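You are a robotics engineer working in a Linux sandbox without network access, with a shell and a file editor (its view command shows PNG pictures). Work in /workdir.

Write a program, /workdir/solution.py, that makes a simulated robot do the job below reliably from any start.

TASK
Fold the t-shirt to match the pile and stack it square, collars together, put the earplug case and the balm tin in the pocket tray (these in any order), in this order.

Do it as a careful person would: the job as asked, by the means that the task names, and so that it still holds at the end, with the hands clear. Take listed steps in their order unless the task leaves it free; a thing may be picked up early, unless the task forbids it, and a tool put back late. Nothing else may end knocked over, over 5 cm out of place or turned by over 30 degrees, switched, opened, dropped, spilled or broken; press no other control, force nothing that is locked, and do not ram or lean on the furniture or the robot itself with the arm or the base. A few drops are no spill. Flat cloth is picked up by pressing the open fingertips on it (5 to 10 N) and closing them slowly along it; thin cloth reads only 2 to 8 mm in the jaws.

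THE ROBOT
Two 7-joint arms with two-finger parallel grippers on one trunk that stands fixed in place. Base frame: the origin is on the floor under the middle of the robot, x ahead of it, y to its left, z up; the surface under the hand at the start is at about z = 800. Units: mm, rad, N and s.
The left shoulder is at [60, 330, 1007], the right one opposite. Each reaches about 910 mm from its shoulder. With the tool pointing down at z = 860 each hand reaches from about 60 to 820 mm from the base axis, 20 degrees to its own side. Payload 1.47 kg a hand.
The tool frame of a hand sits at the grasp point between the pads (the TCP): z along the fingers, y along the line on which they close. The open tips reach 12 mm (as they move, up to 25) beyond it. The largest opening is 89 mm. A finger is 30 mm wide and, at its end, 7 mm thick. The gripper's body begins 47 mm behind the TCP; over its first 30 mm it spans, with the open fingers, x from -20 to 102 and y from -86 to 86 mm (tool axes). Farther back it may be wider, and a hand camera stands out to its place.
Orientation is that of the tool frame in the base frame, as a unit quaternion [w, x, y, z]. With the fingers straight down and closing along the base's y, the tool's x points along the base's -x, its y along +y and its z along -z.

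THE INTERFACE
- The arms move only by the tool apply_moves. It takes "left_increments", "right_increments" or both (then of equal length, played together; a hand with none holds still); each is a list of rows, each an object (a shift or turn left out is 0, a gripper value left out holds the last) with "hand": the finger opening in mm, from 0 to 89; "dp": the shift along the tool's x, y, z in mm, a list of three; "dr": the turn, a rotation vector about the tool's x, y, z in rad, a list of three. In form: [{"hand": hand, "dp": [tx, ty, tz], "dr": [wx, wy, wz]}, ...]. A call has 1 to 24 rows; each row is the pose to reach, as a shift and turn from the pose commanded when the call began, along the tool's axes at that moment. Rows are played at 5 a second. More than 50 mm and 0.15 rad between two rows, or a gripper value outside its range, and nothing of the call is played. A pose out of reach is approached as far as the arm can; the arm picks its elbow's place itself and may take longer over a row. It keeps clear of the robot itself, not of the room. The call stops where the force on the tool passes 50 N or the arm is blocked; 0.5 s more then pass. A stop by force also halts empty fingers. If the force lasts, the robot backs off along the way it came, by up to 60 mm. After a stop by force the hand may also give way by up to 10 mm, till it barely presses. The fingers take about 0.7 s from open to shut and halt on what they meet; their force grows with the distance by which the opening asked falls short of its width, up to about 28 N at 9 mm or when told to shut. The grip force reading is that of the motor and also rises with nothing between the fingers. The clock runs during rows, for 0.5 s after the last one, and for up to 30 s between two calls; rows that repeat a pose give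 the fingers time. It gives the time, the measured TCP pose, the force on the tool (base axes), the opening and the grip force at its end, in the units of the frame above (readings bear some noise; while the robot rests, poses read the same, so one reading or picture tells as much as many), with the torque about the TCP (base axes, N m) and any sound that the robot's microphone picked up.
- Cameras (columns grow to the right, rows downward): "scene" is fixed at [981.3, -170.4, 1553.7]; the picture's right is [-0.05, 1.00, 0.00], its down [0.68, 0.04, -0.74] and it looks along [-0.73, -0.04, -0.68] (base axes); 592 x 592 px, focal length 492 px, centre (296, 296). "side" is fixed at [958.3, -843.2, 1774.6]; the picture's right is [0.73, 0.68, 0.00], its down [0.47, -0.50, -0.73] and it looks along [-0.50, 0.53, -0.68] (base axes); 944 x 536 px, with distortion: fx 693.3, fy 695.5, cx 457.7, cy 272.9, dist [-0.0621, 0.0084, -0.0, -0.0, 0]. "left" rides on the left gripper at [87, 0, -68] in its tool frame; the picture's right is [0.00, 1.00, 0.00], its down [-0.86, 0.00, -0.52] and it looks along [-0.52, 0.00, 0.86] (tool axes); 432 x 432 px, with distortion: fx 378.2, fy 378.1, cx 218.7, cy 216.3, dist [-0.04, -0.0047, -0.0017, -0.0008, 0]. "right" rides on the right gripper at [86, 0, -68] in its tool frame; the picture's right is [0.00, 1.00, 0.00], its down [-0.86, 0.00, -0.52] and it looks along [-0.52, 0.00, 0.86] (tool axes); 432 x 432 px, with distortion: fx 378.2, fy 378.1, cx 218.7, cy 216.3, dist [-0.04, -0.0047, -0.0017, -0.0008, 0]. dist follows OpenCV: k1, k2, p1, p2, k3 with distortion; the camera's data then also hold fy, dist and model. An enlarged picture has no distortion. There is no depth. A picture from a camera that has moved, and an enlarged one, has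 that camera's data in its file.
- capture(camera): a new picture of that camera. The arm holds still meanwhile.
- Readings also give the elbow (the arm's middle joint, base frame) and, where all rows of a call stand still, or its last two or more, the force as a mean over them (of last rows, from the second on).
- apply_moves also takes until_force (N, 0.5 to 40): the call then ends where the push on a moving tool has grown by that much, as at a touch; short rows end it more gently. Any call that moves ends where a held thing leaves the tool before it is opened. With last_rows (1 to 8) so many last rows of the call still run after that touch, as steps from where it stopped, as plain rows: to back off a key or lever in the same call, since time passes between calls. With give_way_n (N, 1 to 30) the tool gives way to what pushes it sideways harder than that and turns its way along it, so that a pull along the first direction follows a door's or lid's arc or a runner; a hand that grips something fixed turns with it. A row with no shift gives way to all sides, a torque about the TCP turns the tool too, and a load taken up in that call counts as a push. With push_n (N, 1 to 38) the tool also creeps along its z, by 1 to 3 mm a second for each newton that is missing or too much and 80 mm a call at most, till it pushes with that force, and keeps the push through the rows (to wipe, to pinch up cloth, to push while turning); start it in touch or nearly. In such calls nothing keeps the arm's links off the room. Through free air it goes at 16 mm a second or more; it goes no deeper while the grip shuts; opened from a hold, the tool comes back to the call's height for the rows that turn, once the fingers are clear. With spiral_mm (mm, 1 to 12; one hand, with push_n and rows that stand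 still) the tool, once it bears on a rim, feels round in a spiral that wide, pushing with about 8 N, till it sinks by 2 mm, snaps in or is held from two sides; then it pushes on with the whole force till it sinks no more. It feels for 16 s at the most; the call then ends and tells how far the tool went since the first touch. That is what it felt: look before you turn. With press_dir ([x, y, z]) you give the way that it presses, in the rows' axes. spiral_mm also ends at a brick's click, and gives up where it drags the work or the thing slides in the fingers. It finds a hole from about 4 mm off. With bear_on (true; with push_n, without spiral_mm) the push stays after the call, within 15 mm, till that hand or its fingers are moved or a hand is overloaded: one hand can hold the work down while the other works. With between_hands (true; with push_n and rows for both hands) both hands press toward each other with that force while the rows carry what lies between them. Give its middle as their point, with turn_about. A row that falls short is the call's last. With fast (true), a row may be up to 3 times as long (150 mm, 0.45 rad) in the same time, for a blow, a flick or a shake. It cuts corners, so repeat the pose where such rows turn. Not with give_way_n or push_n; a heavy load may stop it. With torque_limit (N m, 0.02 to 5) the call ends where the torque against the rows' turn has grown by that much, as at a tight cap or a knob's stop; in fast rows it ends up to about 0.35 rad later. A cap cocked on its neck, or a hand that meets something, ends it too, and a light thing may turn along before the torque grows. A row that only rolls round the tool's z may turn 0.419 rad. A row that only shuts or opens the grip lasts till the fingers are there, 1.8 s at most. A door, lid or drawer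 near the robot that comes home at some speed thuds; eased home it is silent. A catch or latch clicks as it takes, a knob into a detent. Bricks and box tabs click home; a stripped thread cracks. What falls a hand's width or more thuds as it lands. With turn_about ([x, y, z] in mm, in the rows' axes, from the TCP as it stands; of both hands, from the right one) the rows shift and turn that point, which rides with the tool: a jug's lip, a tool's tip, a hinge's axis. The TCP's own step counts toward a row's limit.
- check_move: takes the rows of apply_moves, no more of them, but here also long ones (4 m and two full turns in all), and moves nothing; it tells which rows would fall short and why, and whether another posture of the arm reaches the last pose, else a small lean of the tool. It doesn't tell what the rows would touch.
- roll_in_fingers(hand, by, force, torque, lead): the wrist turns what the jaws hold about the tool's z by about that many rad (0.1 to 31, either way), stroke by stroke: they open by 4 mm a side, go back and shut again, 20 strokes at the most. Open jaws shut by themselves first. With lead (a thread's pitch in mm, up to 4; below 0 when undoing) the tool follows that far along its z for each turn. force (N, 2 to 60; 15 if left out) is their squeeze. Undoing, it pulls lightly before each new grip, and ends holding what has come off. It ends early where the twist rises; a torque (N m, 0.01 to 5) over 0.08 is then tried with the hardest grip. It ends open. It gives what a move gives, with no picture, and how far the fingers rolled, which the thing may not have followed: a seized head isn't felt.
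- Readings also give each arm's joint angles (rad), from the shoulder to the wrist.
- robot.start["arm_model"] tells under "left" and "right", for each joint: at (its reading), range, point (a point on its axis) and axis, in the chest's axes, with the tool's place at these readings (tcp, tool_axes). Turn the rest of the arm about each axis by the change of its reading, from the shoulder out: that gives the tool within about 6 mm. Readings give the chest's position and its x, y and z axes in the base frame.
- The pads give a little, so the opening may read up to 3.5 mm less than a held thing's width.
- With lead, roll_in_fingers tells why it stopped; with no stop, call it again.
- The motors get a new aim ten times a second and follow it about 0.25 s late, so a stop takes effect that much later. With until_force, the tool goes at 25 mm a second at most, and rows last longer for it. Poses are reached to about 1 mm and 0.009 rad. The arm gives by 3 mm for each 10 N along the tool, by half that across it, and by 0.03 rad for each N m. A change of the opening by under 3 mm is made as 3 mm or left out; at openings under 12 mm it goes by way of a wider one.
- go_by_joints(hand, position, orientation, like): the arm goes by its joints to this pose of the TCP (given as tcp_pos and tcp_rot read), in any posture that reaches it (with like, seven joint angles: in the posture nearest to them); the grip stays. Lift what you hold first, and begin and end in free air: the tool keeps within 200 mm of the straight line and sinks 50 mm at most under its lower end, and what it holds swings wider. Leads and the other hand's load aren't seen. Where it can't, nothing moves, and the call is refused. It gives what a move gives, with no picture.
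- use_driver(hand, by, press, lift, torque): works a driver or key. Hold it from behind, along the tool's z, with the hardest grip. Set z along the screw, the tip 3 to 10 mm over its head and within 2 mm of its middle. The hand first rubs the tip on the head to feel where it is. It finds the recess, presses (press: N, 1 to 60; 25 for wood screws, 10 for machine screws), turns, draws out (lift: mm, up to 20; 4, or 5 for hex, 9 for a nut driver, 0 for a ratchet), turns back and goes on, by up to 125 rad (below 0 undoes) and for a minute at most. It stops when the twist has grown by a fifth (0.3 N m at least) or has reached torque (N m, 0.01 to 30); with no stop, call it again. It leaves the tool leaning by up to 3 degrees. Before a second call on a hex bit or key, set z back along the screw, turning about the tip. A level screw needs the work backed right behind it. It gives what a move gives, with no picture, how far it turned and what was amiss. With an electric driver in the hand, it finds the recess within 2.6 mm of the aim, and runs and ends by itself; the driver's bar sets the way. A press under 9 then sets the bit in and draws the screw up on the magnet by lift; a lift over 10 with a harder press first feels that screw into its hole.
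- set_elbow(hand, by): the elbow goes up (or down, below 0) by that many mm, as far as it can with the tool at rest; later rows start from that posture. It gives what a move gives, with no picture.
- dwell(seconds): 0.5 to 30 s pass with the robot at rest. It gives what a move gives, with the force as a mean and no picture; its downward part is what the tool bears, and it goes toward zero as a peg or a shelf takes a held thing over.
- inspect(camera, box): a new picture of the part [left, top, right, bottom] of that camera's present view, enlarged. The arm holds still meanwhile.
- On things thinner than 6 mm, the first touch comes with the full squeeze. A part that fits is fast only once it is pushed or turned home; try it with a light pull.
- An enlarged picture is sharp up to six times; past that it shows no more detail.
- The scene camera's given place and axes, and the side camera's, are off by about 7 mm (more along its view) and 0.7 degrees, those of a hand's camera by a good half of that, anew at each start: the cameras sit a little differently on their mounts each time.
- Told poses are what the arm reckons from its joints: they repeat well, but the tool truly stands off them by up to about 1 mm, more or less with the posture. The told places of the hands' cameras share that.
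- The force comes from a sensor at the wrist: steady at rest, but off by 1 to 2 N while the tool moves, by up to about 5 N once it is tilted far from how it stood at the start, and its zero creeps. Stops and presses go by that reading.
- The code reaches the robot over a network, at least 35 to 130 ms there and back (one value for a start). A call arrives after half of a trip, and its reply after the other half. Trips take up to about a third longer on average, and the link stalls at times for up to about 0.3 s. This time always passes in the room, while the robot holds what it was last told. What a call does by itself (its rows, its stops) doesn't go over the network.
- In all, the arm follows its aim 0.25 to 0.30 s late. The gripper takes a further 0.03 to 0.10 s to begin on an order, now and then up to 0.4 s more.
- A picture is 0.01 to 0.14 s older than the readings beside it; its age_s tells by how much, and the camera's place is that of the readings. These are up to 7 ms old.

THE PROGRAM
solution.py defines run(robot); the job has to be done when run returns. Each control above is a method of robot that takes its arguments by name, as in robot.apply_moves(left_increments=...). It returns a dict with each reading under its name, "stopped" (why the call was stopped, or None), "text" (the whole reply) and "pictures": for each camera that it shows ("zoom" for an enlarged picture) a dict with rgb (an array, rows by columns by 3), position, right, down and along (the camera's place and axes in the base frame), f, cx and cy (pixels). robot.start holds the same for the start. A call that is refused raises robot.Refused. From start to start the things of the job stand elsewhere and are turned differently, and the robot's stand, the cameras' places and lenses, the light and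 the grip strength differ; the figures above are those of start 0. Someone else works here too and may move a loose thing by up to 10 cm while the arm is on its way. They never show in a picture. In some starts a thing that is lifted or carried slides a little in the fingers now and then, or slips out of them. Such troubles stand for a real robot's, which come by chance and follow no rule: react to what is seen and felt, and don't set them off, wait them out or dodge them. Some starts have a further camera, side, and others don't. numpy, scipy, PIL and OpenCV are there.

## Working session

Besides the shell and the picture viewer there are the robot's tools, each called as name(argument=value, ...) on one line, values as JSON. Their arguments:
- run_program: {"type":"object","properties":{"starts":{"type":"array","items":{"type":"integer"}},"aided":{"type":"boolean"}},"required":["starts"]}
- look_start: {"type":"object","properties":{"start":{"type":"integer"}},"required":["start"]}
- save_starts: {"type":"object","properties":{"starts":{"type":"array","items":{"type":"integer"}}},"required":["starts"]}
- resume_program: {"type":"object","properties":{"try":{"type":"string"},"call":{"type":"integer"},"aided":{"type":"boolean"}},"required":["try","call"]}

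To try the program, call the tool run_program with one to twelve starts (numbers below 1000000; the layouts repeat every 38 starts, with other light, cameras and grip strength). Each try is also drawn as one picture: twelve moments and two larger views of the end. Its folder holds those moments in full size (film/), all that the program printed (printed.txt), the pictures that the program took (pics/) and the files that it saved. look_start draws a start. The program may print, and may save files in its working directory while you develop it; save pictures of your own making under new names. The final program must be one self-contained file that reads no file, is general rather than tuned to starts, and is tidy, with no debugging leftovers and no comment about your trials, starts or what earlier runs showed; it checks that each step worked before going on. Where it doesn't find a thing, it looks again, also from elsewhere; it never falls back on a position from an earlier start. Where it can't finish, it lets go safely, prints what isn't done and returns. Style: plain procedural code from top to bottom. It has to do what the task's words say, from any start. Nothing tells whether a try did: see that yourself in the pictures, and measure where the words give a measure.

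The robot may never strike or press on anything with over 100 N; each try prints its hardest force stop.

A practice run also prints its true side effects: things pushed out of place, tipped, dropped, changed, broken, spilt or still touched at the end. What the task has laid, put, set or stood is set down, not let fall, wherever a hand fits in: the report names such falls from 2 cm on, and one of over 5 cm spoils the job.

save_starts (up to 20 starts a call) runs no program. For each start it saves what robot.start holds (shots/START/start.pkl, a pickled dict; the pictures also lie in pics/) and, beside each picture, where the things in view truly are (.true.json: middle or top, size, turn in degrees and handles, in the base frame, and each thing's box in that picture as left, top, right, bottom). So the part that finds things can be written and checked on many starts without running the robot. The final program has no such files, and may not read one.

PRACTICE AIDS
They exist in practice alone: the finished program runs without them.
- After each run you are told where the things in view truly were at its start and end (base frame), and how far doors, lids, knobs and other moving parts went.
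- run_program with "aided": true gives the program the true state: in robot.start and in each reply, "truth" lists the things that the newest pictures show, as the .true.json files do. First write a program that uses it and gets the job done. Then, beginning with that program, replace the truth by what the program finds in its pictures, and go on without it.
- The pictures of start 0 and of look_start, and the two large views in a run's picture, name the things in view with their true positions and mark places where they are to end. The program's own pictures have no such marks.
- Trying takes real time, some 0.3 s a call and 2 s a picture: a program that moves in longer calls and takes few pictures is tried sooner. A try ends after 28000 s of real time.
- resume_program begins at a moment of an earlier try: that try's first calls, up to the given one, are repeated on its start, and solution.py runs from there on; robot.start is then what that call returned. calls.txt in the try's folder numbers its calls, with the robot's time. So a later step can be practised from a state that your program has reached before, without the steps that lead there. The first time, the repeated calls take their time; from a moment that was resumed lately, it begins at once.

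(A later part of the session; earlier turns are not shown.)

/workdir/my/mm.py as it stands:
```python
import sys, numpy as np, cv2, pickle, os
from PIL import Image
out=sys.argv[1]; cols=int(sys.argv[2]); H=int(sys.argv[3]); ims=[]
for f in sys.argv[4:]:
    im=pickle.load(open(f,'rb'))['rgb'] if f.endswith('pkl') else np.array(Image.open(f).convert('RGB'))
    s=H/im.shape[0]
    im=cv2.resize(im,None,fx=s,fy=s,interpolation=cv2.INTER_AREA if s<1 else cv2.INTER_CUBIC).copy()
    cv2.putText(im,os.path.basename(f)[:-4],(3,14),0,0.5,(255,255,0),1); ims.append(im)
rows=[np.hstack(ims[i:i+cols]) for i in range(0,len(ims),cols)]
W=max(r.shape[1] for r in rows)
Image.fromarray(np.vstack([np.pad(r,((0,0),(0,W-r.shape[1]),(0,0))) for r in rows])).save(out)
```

```bash
cd /workdir; sed -n '/=== air/,$p' runs/016_start103/log.txt | cut -c1-230 | grep -v "missing"
```

```text
[571 77.8] ===== air
[615 83.3]     l[ 415.  -65. 1020.] F[ 0. -1.  1.] g88.8 r[ 432. -541. 1349.] F[ 0.  0. -2.] g7.1 
[633 85.6]     l[ 415.  -64. 1020.] F[ 0. -1.  1.] g88.8 r[ 430. -400. 1350.] F[ 0.  0. -2.] g7.1 
[642 87.0]     l[ 346. -192.  952.] F[ 1. -2.  1.] g88.8 r[ 430. -400. 1351.] F[ 0. -0. -2.] g7.1 
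[654 88.9]     l[ 435. -192.  952.] F[ 0. -1.  1.] g88.8 r[ 430. -400. 1351.] F[ 0. -0. -1.] g7.1 
[656 88.9] truth {'centre': [448.0, -395.0, 1134.0], 'own_corners': [[392.0, -361.0, 1049.0], [374.0, -407.0, 1020.0], [472.0, -462.0, 934.0], [426.0, -334.0, 960.0]], 'neck': [541.0, -408.0, 1004.0], 'lies_open': 0.09, 'top_z': 1
[656 88.9] VS cuff 0.6 [ 426. -335.  963.] err [-0. -1.  3.]
[656 88.9] corner rel M [ -32.   60. -396.]
[680 93.3]     l[ 420. -326.  978.] F[ 1. -1.  1.] g3.2 r[ 430. -400. 1351.] F[ 0. -0. -1.] g7.1 
[680 93.3] ===== layB
[734 99.0]     l[ 499.  -53. 1117.] F[ 1. -2.  0.] g3.2 r[ 622. -341.  936.] F[-0.  1.  1.] g7.1 
[747 100.3]     l[ 518.  -32. 1109.] F[ 1. -2. -1.] g2.8 r[ 649. -315.  917.] F[-1.  1.  1.] g7.1 
[763 102.1]     l[ 518.  -32. 1109.] F[ 0. -1.  0.] g2.8 r[ 648. -316. 1029.] F[-0.  0. -0.] g69.7 
[781 104.5]     l[ 518.  -32. 1109.] F[ 0. -1.  0.] g2.8 r[ 388. -531. 1146.] F[ 0. -0.  0.] g88.8 
[784 104.5] truth {'centre': [534.0, -322.0, 888.0], 'own_corners': [[448.0, -442.0, 845.0], [394.0, -449.0, 849.0], [438.0, -594.0, 801.0], [522.0, -58.0, 1083.0]], 'neck': [407.0, -244.0, 855.0], 'lies_open': 0.33, 'top_z': 1120
[784 104.5] SLABS [(array([ 248., -304.]), 11.0), (array([ 244., -299.]), 14.0)]
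[784 104.5] B truth rel pile [ -90. -300.]
[784 104.5] VS cuff2 [ 452. -610.] err [ 14. -16.]
[784 104.5] pinch right [ 460. -588.] 803.0 yaw 69 pitch 0
[812 107.9]     l[ 518.  -32. 1109.] F[ 1. -1.  0.] g2.8 r[ 461. -586.  846.] F[0. 0. 0.] g59.6 
[822 108.9]     l[ 518.  -32. 1109.] F[ 1. -1.  0.] g2.8 r[ 461. -586.  824.] F[-0. -0.  1.] g59.6 
[830 109.7]     l[ 518.  -32. 1109.] F[ 1. -1.  0.] g2.8 r[ 461. -586.  823.] F[-1.  0.  4.] g60.0 
[854 111.7]     l[ 518.  -32. 1109.] F[ 1. -1.  0.] g2.8 r[ 463. -587.  827.] F[0. 1. 7.] g5.3 
[854 111.7] ===== spread
[894 114.9]     l[ 337. -106. 1349.] F[ 1. -1.  0.] g2.8 r[ 463. -650. 1350.] F[-0.  0. -1.] g4.4 
[907 116.0]     l[ 328.  -71. 1350.] F[ 0. -1.  0.] g2.8 r[ 470. -684. 1350.] F[-0.  0. -1.] g4.4 
[947 119.0]     l[ 316.  -23. 1350.] F[ 1. -3.  0.] g2.8 r[ 483. -734. 1350.] F[-1.  3. -1.] g4.4 stopped in row 10 (right hand): the force on the tool changed by as much as was asked; the commanded pose now lies on the row's line
[947 119.0] half 358.99431159950973 s0 -198.75914949532046
[949 119.0] ===== lay1
[1002 123.6]     l[523.  19. 895.] F[ 1. -2.  1.] g2.8 r[ 682. -677.  894.] F[ 0.  2. -0.] g4.4 
[1028 126.2]     l[510.  78. 954.] F[ 0. -1.  1.] g45.3 r[ 673. -680.  986.] F[ 0. -0. -0.] g44.4 
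[1034 130.1]     l[ 382.  300. 1120.] F[0. 0. 0.] g88.3 r[ 541. -417. 1252.] F[-0. -0.  0.] g88.8 
[1036 131.7]     l[ 382.  300. 1120.] F[ 0. -0.  0.] g88.3 r[ 437. -369. 1340.] F[ 0. -0.  0.] g88.8 
[1044 135.4] truth {'centre': [488.0, -361.0, 828.0], 'own_corners': [[289.0, -175.0, 812.0], [344.0, -595.0, 802.0], [661.0, -675.0, 806.0], [500.0, -67.0, 819.0]], 'neck': [508.0, -359.0, 845.0], 'lies_open': 0.56, 'top_z': 873.
[1044 135.4] neck rel chord [-99.  -7.]
[1044 135.4] flat R [-190. -230.] 2.0 L [-190.  231.] -0.7 fold 44 emblem None
[1044 135.4] ===== lay2
[1044 135.4] pinch right [ 488. -558.] 803.0 yaw -76 pitch 0
[1048 138.6] pinch left [ 394. -175.] 842.0 yaw -76 pitch 15
[1055 143.8]     l[ 394. -172.  888.] F[ 0. -0.  0.] g59.6 r[ 486. -559.  846.] F[-0.  0.  0.] g60.0 
[1063 144.8]     l[ 394. -172.  866.] F[ 0. -0.  1.] g59.6 r[ 486. -558.  824.] F[-0. -1.  1.] g60.0 
[1073 145.6]     l[ 394. -172.  866.] F[0. 0. 4.] g60.0 r[ 486. -558.  823.] F[-2.  0.  5.] g60.5 
[1106 147.6]     l[ 393. -172.  869.] F[-0. -1.  5.] g6.4 r[ 488. -558.  827.] F[ 1. -0.  6.] g5.3 
[1161 152.4]     l[ 554.  -49. 1253.] F[ 0. -0. -0.] g6.0 r[ 646. -446. 1253.] F[ 0. -0. -1.] g4.4 
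[1191 154.5]     l[ 551.  -36. 1252.] F[ 1. -2. -0.] g6.0 r[ 650. -459. 1252.] F[-0.  1. -0.] g4.4 stopped in row 7 (right hand): the force on the tool changed by as much as was asked; the commanded pose now lies on the row's line
[1191 154.5] flat half 197 meant 205 taut half 215
[1194 154.5] truth {'centre': [612.0, -257.0, 1076.0], 'own_corners': [[517.0, -31.0, 967.0], [632.0, -477.0, 959.0], [667.0, -533.0, 1024.0], [539.0, 0.0, 958.0]], 'neck': [620.0, -276.0, 867.0], 'lies_open': 0.1, 'top_z': 1255.0
[1248 158.9]     l[ 230. -112.  868.] F[ 1. -0.  0.] g6.0 r[ 325. -526.  870.] F[0. 0. 0.] g4.4 
[1267 161.6]     l[ 209. -100.  957.] F[0. 0. 0.] g44.9 r[ 308. -531.  960.] F[ 0. -0.  0.] g45.3 
[1273 164.8]     l[ 400.  160. 1080.] F[0. 0. 0.] g88.8 r[ 539. -366. 1150.] F[ 0. -0. -0.] g45.3 
[1280 168.9]     l[ 400.  160. 1080.] F[0. 0. 0.] g88.8 r[ 390. -288. 1317.] F[-0. -0. -0.] g88.8 
[1281 168.9] truth {'centre': [430.0, -288.0, 829.0], 'own_corners': [[429.0, -66.0, 802.0], [580.0, -475.0, 802.0], [494.0, -566.0, 805.0], [417.0, -40.0, 801.0]], 'neck': [643.0, -260.0, 841.0], 'lies_open': 0.51, 'top_z': 865.0
[1281 168.9] rel pile [array([ 20., 217.]), array([  75., -216.]), array([ -29., -285.]), array([ 14., 245.]), array([185., -21.])] corners [array([  90., -230.]), array([ 81., 247.]), array([-183.,  233.]), array([-195., -233.])]
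[1281 168.9] TOP emblem (array([15., -2.]), np.float64(-1.9))
[1281 168.9] ===== tuckL
[1281 168.9] pinch right [ 535. -139.] 846.0 yaw 103 pitch 0
[1286 172.1] pinch left [ 280. -198.] 846.0 yaw -77 pitch 42
[1294 176.8]     l[ 275. -182.  896.] F[ 0. -0.  1.] g29.7 r[ 534. -137.  894.] F[ 0. -0.  0.] g29.7 
[1300 177.8]     l[ 276. -182.  876.] F[ 0. -0.  1.] g29.7 r[ 534. -138.  871.] F[-0. -0.  0.] g29.7 
[1308 178.6]     l[ 276. -182.  872.] F[ 0. -0.  1.] g29.7 r[ 534. -138.  868.] F[-0.  0.  0.] g29.7 
[1320 179.4]     l[ 276. -182.  870.] F[ 0. -0.  2.] g29.7 r[ 535. -138.  867.] F[-1. -0.  3.] g29.7 
[1337 180.2]     l[ 275. -182.  869.] F[0. 1. 6.] g29.9 r[ 535. -137.  866.] F[-2. -1.  7.] g29.9 
[1380 182.8]     l[ 278. -180.  868.] F[2. 4. 9.] g8.1 r[ 536. -136.  866.] F[-1.  0. 10.] g3.7 
[1437 186.7]     l[ 314. -352. 1105.] F[ 1. -0.  0.] g3.2 r[ 573. -305. 1108.] F[-1. -0. -1.] g1.6 
[1439 186.7] truth {'centre': [438.0, -378.0, 908.0], 'own_corners': [[301.0, -192.0, 852.0], [581.0, -474.0, 802.0], [494.0, -566.0, 805.0], [490.0, -257.0, 872.0]], 'neck': [616.0, -343.0, 938.0], 'lies_open': 0.29, 'top_z': 109
[1539 190.0]     l[ 276. -186.  878.] F[ 2. -1.  3.] g2.8 r[ 534. -138.  882.] F[-1. -0. -0.] g1.6 
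[1574 192.6]     l[ 266. -140.  952.] F[ 0. -0.  1.] g29.9 r[ 534. -139.  974.] F[0. 0. 0.] g29.7 
[1579 195.8]     l[ 400.  159. 1080.] F[ 1. -0.  0.] g88.3 r[ 539. -366. 1150.] F[ 0. -0.  0.] g29.7 
[1587 200.2]     l[ 400.  159. 1080.] F[0. 0. 0.] g88.3 r[ 389. -289. 1256.] F[ 0. -0.  0.] g88.8 
[1589 200.2] truth {'centre': [427.0, -341.0, 844.0], 'own_corners': [[297.0, -188.0, 843.0], [581.0, -474.0, 802.0], [494.0, -566.0, 805.0], [495.0, -262.0, 845.0]], 'neck': [603.0, -302.0, 847.0], 'lies_open': 0.37, 'top_z': 891
[1589 200.2] SLABS [(array([ 244., -300.]), 14.0)]
[1589 200.2] rel pile [array([-136.,  128.]), array([  76., -215.]), array([ -29., -285.]), array([40., 11.]), array([136., -52.])] corners [array([  81., -238.]), array([120.,  96.]), array([-167.,  129.]), array([-197., -232.])]
[1589 200.2] TOP emblem (array([14., -5.]), np.float64(-0.5))
[1589 200.2] ===== tuckR
[1589 200.2] pinch right [ 590. -376.] 846.0 yaw 103 pitch 0
[1595 203.6] pinch left [ 335. -436.] 846.0 yaw -77 pitch 42
[1604 209.0]     l[ 330. -420.  897.] F[ 0. -0.  1.] g30.4 r[ 590. -376.  893.] F[ 0.  0. -0.] g29.9 
[1613 210.0]     l[ 330. -420.  875.] F[ 0. -0.  1.] g30.4 r[ 590. -376.  871.] F[-0.  0.  0.] g29.9 
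[1635 211.6]     l[ 330. -420.  872.] F[0. 0. 4.] g30.4 r[ 590. -376.  869.] F[-0.  0.  0.] g29.9 
[1644 212.4]     l[ 330. -420.  872.] F[0. 1. 5.] g30.4 r[ 590. -376.  867.] F[-0. -0.  3.] g29.9 
[1677 214.8]     l[ 334. -420.  871.] F[3. 0. 8.] g2.8 r[ 590. -376.  866.] F[-3. -1.  8.] g3.2 
[1721 218.7]     l[ 294. -259. 1104.] F[2. 0. 0.] g2.3 r[ 551. -212. 1110.] F[-2. -0. -0.] g2.3 
[1723 218.7] truth {'centre': [409.0, -265.0, 913.0], 'own_corners': [[297.0, -188.0, 842.0], [435.0, -421.0, 850.0], [499.0, -333.0, 876.0], [494.0, -262.0, 846.0]], 'neck': [580.0, -226.0, 957.0], 'lies_open': 0.18, 'top_z': 109
[1787 222.0]     l[ 331. -424.  875.] F[2. 1. 1.] g2.3 r[ 589. -376.  882.] F[-2. -1.  0.] g2.3 
[1815 224.0]     l[ 321. -378.  952.] F[ 0. -0.  1.] g29.7 r[ 589. -377.  975.] F[-0. -0. -1.] g29.7 
[1821 228.4]     l[ 400.  159. 1080.] F[0. 0. 0.] g88.8 r[ 539. -366. 1150.] F[-0.  0.  0.] g29.7 
[1829 232.3]     l[ 400.  159. 1080.] F[ 0. -0.  0.] g88.8 r[ 389. -288. 1257.] F[-0. -1. -0.] g88.8 
[1830 232.3] truth {'centre': [415.0, -305.0, 861.0], 'own_corners': [[297.0, -188.0, 843.0], [434.0, -424.0, 845.0], [505.0, -348.0, 851.0], [494.0, -262.0, 845.0]], 'neck': [589.0, -247.0, 848.0], 'lies_open': 0.23, 'top_z': 906
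[1830 232.3] SLABS [(array([ 244., -300.]), 14.0)]
[1830 232.3] rel pile [array([-136.,  128.]), array([ -56., -133.]), array([ 31., -75.]), array([39., 11.]), array([135.,   4.])] corners [array([ 117., -108.]), array([111.,  83.]), array([-172.,  118.]), array([-163., -124.])]
[1830 232.3] TOP emblem (array([  8., -19.]), np.float64(-0.8))
[1830 232.3] ===== home
[1832 233.9]     l[ 380.  301. 1120.] F[1. 0. 0.] g88.8 r[ 389. -288. 1257.] F[ 0. -0. -0.] g88.8 
[1832 233.9] shove len 260 slant -16 turn -4.4 across 54 room 100
[1841 238.5]     l[ 380.  301. 1120.] F[ 0. -0.  0.] g88.8 r[472. -99. 822.] F[-0.  0.  0.] g88.8 
[1843 239.8]     l[ 380.  300. 1120.] F[ 0. -0.  0.] g88.8 r[ 476. -116.  822.] F[ 0.  0. -0.] g88.8 
[1918 242.8]     l[ 380.  301. 1120.] F[1. 0. 0.] g88.8 r[ 476. -369.  830.] F[-0.  8. 11.] g91.3 
[1941 244.4]     l[ 380.  300. 1120.] F[ 1. -0.  0.] g88.8 r[ 466. -357.  958.] F[ 0. -0. -1.] g88.8 
[1944 246.6]     l[ 380.  300. 1120.] F[0. 0. 0.] g88.8 r[ 378. -527. 1172.] F[ 0. -0. -1.] g88.8 
[1948 248.5] SLABS [(array([ 244., -486.]), 1.0), (array([ 232., -546.]), 3.0)]
[1948 248.5] shove err [3. 8.] -6.5 home off [  4. 131.] -4.8 vs truth [-2. -3.]
[1948 248.5] shove len 107 slant -6 turn 4.8 across -15 room 100
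[1962 253.0]     l[ 380.  301. 1120.] F[ 0. -0.  0.] g88.8 r[ 424. -358.  835.] F[-1.  1.  2.] g89.2 stopped in row 4 (right hand): the force on the tool passed its limit at 50 N (the readings are from after the stop); the command
[1962 253.0] TROUBLE stopped in row 4 (right hand): the force on the tool passed its limit at 50 N (the readings are from after the stop); the commanded pose is now the measured one
[1974 256.9]     l[ 380.  301. 1120.] F[0. 0. 0.] g88.8 r[ 399. -519. 1151.] F[ 0. -0. -0.] g88.8 
[1974 256.9] ===== puttin
[1978 258.9]     l[ 378.  146. 1097.] F[ 1. -0.  0.] g88.8 r[ 399. -519. 1151.] F[ 0. -0. -0.] g88.8 
[1980 258.9] seen {'tray': (array([317., 131.]), 103.39249801635742), 'case': (array([453., 163.]), 109.98310470581055), 'tin': (array([455.,  82.]), 90.0)} [('earplug case', [448.0, 159.0, 810.0]), ('pocket tray', [309.0, 125.0, 
[1983 260.9]     l[454.  81. 901.] F[ 0. -0.  0.] g63.9 r[ 399. -519. 1151.] F[ 0. -0. -0.] g88.8 
[1985 260.9] hover [-1.  0.]
[1987 262.0]     l[453.  81. 858.] F[ 0. -0.  0.] g63.9 r[ 399. -519. 1150.] F[-0.  0.  0.] g88.8 
[1990 263.8]     l[454.  81. 827.] F[ 0. -0.  0.] g63.9 r[ 399. -519. 1150.] F[-0.  0. -0.] g88.8 
[1993 265.4]     l[454.  81. 828.] F[ 0. -0.  0.] g45.3 r[ 399. -519. 1150.] F[-0.  0. -0.] g88.8 
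[1995 266.4]     l[454.  82. 864.] F[ 0. -0. -0.] g45.3 r[ 399. -519. 1150.] F[-0.  0. -0.] g88.8 
[1999 268.2]     l[324. 102. 865.] F[ 0. -0. -0.] g45.3 r[ 399. -519. 1150.] F[-0.  0. -0.] g88.8 
[2005 270.6]     l[323. 101. 832.] F[ 0. -0.  1.] g45.3 r[ 399. -519. 1150.] F[-0.  0. -0.] g88.8 stopped in row 9 (left hand): the force on the tool changed by as much as was asked; the commanded pose now lies on the row's line, 
[2008 272.2]     l[323. 101. 832.] F[ 0. -0.  0.] g59.6 r[ 399. -519. 1150.] F[-0.  0. -0.] g88.8 
[2010 273.4]     l[323. 102. 930.] F[ 0. -0.  0.] g59.6 r[ 399. -519. 1150.] F[0. 0. 0.] g88.8 
[2013 275.1]     l[ 380.  146. 1097.] F[ 1. -0.  0.] g88.8 r[ 399. -519. 1150.] F[-0. -0. -0.] g88.8 
[2015 275.1] seen {'tray': (array([321., 131.]), 104.42077350616455), 'case': (array([453., 163.]), 108.43494987487793), 'tin': (array([333., 103.]), 90.0)} [('earplug case', [448.0, 159.0, 810.0]), ('pocket tray', [314.0, 125.0, 
[2015 275.1] ===== putcase
[2016 276.1]     l[ 380.  187. 1096.] F[ 0. -0.  0.] g88.8 r[ 399. -519. 1150.] F[-0. -0.  0.] g88.8 
[2018 276.1] seen {'tray': (array([321., 131.]), 104.03624439239502), 'case': (array([453., 164.]), 108.43494987487793), 'tin': (array([333., 103.]), 45.0)} [('earplug case', [448.0, 159.0, 810.0]), ('pocket tray', [314.0, 125.0, 
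[2021 278.8]     l[453. 165. 899.] F[ 0. -0.  0.] g53.6 r[ 399. -519. 1150.] F[-0. -0. -0.] g88.8 
[2023 278.8] hover [-1. -0.]
[2024 279.9]     l[452. 165. 858.] F[ 0. -0.  0.] g53.6 r[ 399. -519. 1150.] F[ 0.  0. -0.] g88.8 
[2027 281.7]     l[452. 166. 826.] F[ 0. -0.  0.] g53.6 r[ 399. -519. 1150.] F[ 0. -0. -0.] g88.8 
[2031 283.3]     l[452. 166. 827.] F[ 0. -0.  0.] g36.1 r[ 399. -519. 1150.] F[ 0. -0. -0.] g88.8 
[2035 285.1]     l[452. 164. 863.] F[ 0. -0. -0.] g36.1 r[ 399. -519. 1150.] F[ 0. -0. -0.] g88.8 
[2039 286.9]     l[314. 160. 863.] F[ 0. -0. -0.] g36.1 r[ 399. -519. 1150.] F[-0.  0.  0.] g88.8 
[2045 289.3]     l[313. 160. 831.] F[0. 0. 1.] g36.1 r[ 399. -519. 1150.] F[-0.  0.  0.] g88.8 stopped in row 9 (left hand): the force on the tool changed by as much as was asked; the commanded pose now lies on the row's line, as 
[2048 290.7]     l[313. 160. 831.] F[ 0. -0. -0.] g49.9 r[ 399. -519. 1150.] F[-0.  0.  0.] g88.8 
[2050 291.9]     l[314. 160. 930.] F[ 0. -0.  0.] g49.9 r[ 399. -519. 1150.] F[-0.  0.  0.] g88.8 
[2054 293.5]     l[ 381.  186. 1096.] F[ 1. -1.  0.] g88.8 r[ 399. -519. 1150.] F[ 0. -0. -0.] g88.8 
[2055 293.5] seen {'tray': (array([321., 131.]), 104.03624439239502), 'case': (array([320., 161.]), 104.03624439239502), 'tin': (array([333., 103.]), 45.0)} [('earplug case', [314.0, 155.0, 814.0]), ('pocket tray', [314.0, 125.0, 
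```

```bash
cd /workdir; ls runs/016_start103/*.pkl | xargs -n1 basename | tr '\n' ' '; python3 my/mm.py /tmp/a.png 4 470 runs/016_start103/p{20,21,22,23,24,25,26,27}*
```

```text
p01_survey_left.pkl p02_survey_left.pkl p03_survey_left.pkl p04_survey_left.pkl p05_survey_right.pkl p06_survey_right.pkl p07_survey_right.pkl p08_survey_right.pkl p09_fetch_right.pkl p10_heap_right.pkl p11_place_left.pkl p12_air_left.pkl p13_air_left.pkl p14_layB_right.pkl p15_spread_scene.pkl p16_lay1_right.pkl p17_lay2_left.pkl p18_lay2_right.pkl p19_tuckL_scene.pkl p20_tuckL_right.pkl p21_tuckR_scene.pkl p22_tuckR_right.pkl p23_home_right.pkl p24_puttin_left.pkl p25_puttin_left.pkl p26_puttin_left.pkl p27_putcase_left.pkl p28_putcase_left.pkl p29_putcase_left.pkl 
```

View /tmp/a.png

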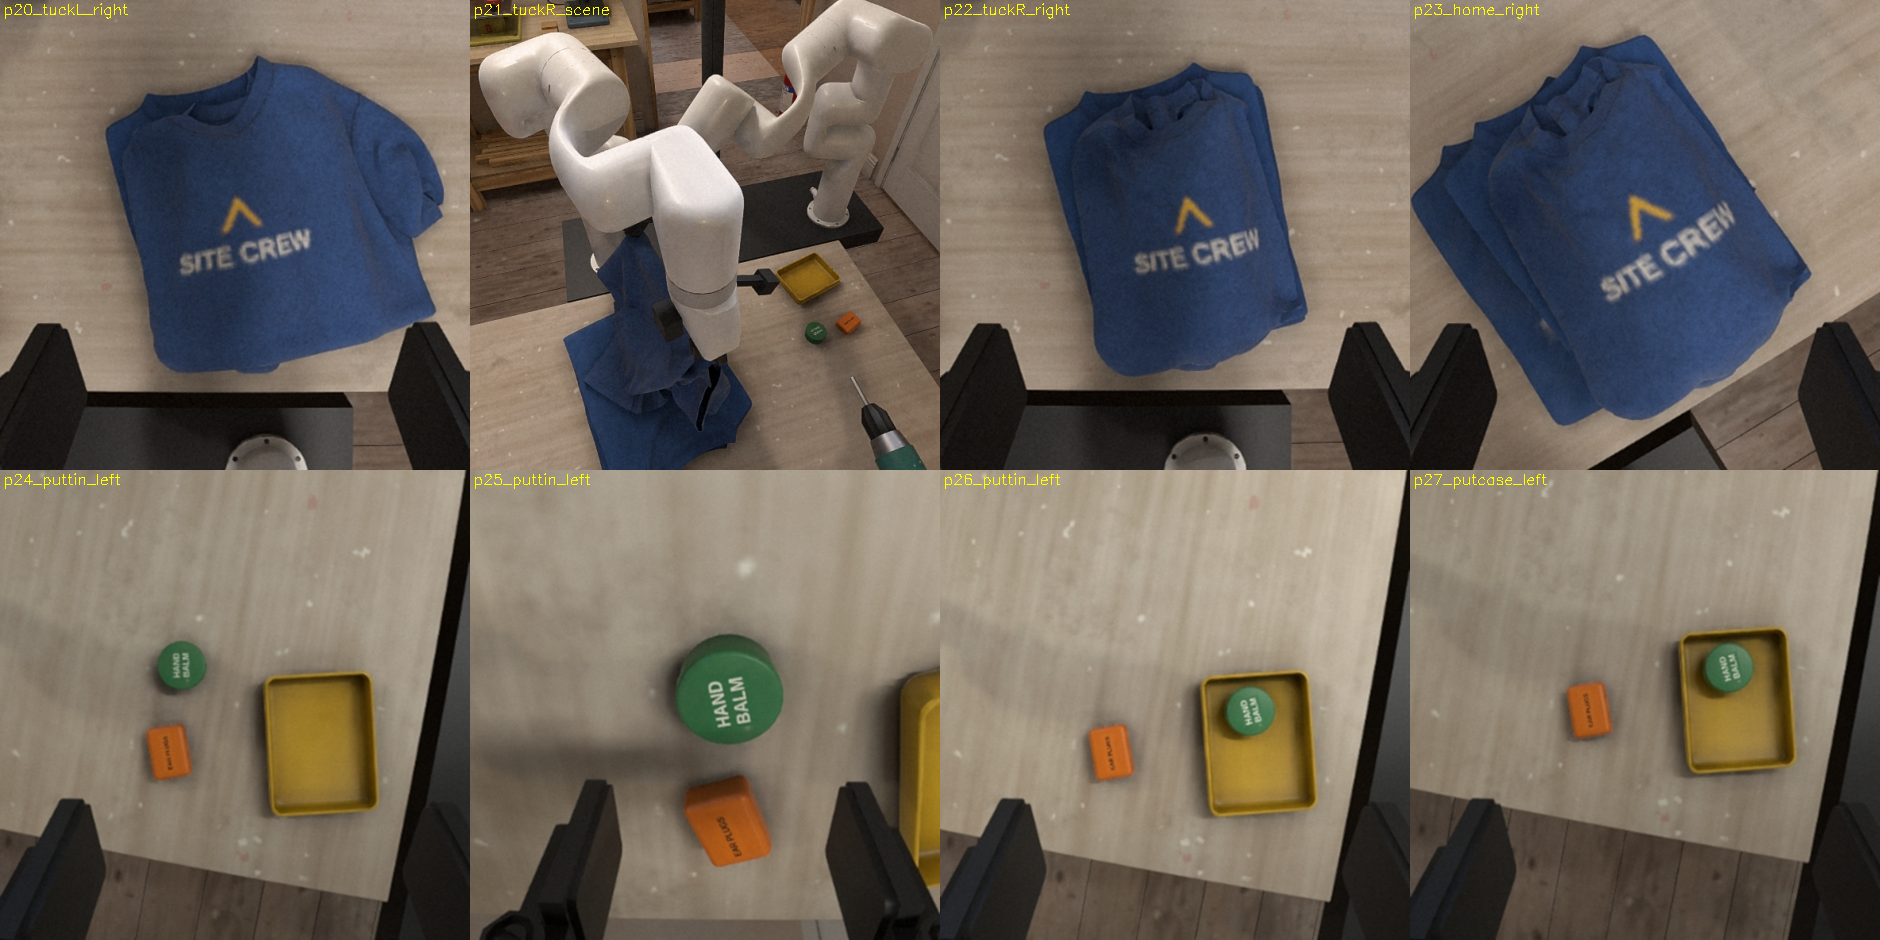

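```bash
cd /workdir; python3 my/pv.py /tmp/a.png 3 1.8 -20,520,-640,20,848 016_start103:p18* 016_start103:p20* 016_start103:p22*;  python3 my/mm.py /tmp/b.png 3 592 runs/016_start103/p19* runs/016_start103/p21* runs/016_start103/p17*; python3 my/mm.py /tmp/c.png 1 520 /tmp/a.png /tmp/b.png; ls runs/016_start103/film
```

```text
00_0s.png
01_21s.png
02_42s.png
03_71s.png
04_89s.png
05_112s.png
06_126s.png
07_152s.png
08_183s.png
09_219s.png
10_259s.png
11_294s.png
```

View /tmp/c.png

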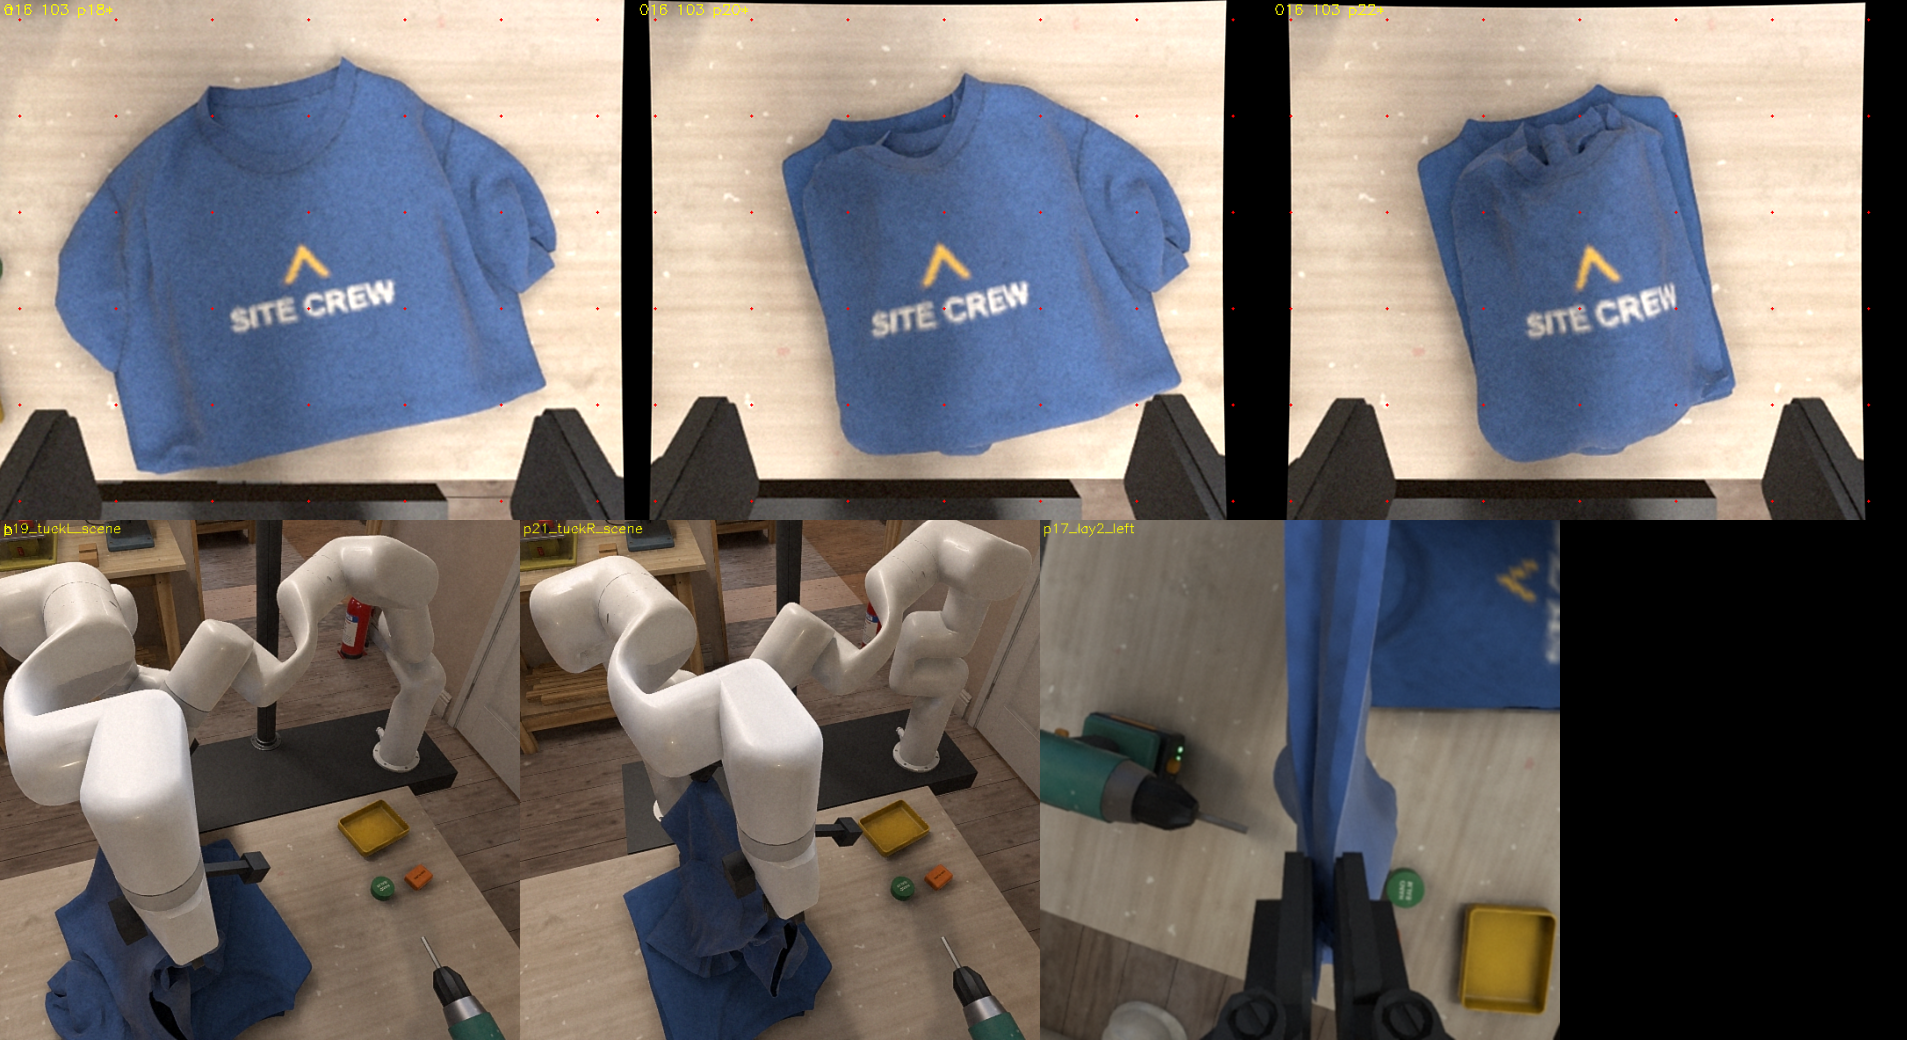

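```bash
cd /workdir; ls my; for r in 009 010 011 012 013; do for d in runs/${r}_*; do echo "$d: $(grep '=====' $d/log.txt | awk '{print $NF}' | tr '\n' ' ') $(grep -c . $d/log.txt) $(grep TROUBLE $d/log.txt | cut -c1-60)"; done; done
```

```text
L.py
airv.py
arm.py
core.py
dev.py
e1.py
e2.py
e3.py
e4.py
e5.py
e6.py
e7.py
f1.py
fit.py
fit2.py
kin.py
lib0.py
m1.png
m2.png
m3.png
m4.png
mm.py
mock.py
montage.py
om.py
pv.py
stubs.py
t1.py
t2.py
t3.py
t4.py
t5.py
t6.py
things.py
truths.py
v.png
v2.png
vis.py
runs/009_start12:   
runs/010_start12:   
runs/011_start38: heap air layB spread lay1 lay2 jp drag  92 
runs/011_start39: heap air layB spread lay1 lay2  59 [995 89.9] TROUBLE no neck
runs/011_start40: heap  4 [3 0.0] TROUBLE it found no way there; nothing moved
runs/011_start42: heap air layB spread lay1 lay2 jp drag  92 
runs/011_start46: heap air layB spread lay1 lay2 jp drag  94 
runs/011_start47: heap air layB spread lay1 lay2 jp drag  93 
runs/011_start50: heap air layB spread lay1 lay2 jp  61 [1101 97.1] TROUBLE stopped in row 2 (left hand): the arm wa
runs/011_start52: heap air layB spread lay1 lay2 jp drag  89 
runs/011_start59: heap air layB spread lay1  37 [835 48.2] TROUBLE stopped in row 8 (left hand): the force o
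runs/011_start62: heap air layB spread lay1 lay2 jp drag  93 
runs/012_start118:  21 [56 29.3] TROUBLE stopped in row 4 (right hand): the force o
runs/012_start42:  24 
runs/012_start80:  17 
runs/013_start13:  122 
runs/013_start46:  123 
runs/013_start8:  122 grep: runs/009_start12/log.txt: No such file or directory
grep: runs/009_start12/log.txt: No such file or directory
grep: runs/009_start12/log.txt: No such file or directory
grep: runs/010_start12/log.txt: No such file or directory
grep: runs/010_start12/log.txt: No such file or directory
grep: runs/010_start12/log.txt: No such file or directory
```

```bash
cd /workdir; ls; ls my; ls runs | tail -60; wc -l my/*.py
```

```text
my
pics
runs
shots
solution.py
start0
L.py
airv.py
arm.py
core.py
dev.py
e1.py
e2.py
e3.py
e4.py
e5.py
e6.py
e7.py
f1.py
fit.py
fit2.py
kin.py
lib0.py
m1.png
m2.png
m3.png
m4.png
mm.py
mock.py
montage.py
om.py
pv.py
stubs.py
t1.py
t2.py
t3.py
t4.py
t5.py
t6.py
things.py
truths.py
v.png
v2.png
vis.py
008_start0
008_start12
008_start14
008_start17
008_start2
008_start21
008_start27
008_start31
008_start4
008_start8
009_start12
010_start12
011_start38
011_start39
011_start40
011_start42
011_start46
011_start47
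011_start50
011_start52
011_start59
011_start62
012_start118
012_start42
012_start80
013_start13
013_start46
013_start8
014_start103
014_start76
014_start77
014_start78
014_start81
014_start82
014_start84
014_start85
014_start86
014_start87
015_start103
015_start76
015_start77
015_start78
015_start81
015_start82
015_start84
015_start85
015_start86
015_start87
016_start103
016_start76
016_start77
016_start78
016_start80
016_start81
016_start82
016_start83
016_start84
016_start85
016_start86
016_start87
   162 my/L.py
    15 my/airv.py
    26 my/arm.py
   409 my/core.py
    41 my/dev.py
    20 my/e1.py
    46 my/e2.py
    82 my/e3.py
   192 my/e4.py
    36 my/e5.py
    32 my/e6.py
   292 my/e7.py
   330 my/f1.py
    40 my/fit.py
    27 my/fit2.py
    79 my/kin.py
    83 my/lib0.py
    11 my/mm.py
    81 my/mock.py
    25 my/montage.py
    15 my/om.py
    20 my/pv.py
    27 my/stubs.py
     9 my/t1.py
    14 my/t2.py
    12 my/t3.py
    33 my/t4.py
    22 my/t5.py
    16 my/t6.py
   136 my/things.py
    15 my/truths.py
    11 my/vis.py
  2359 total
```

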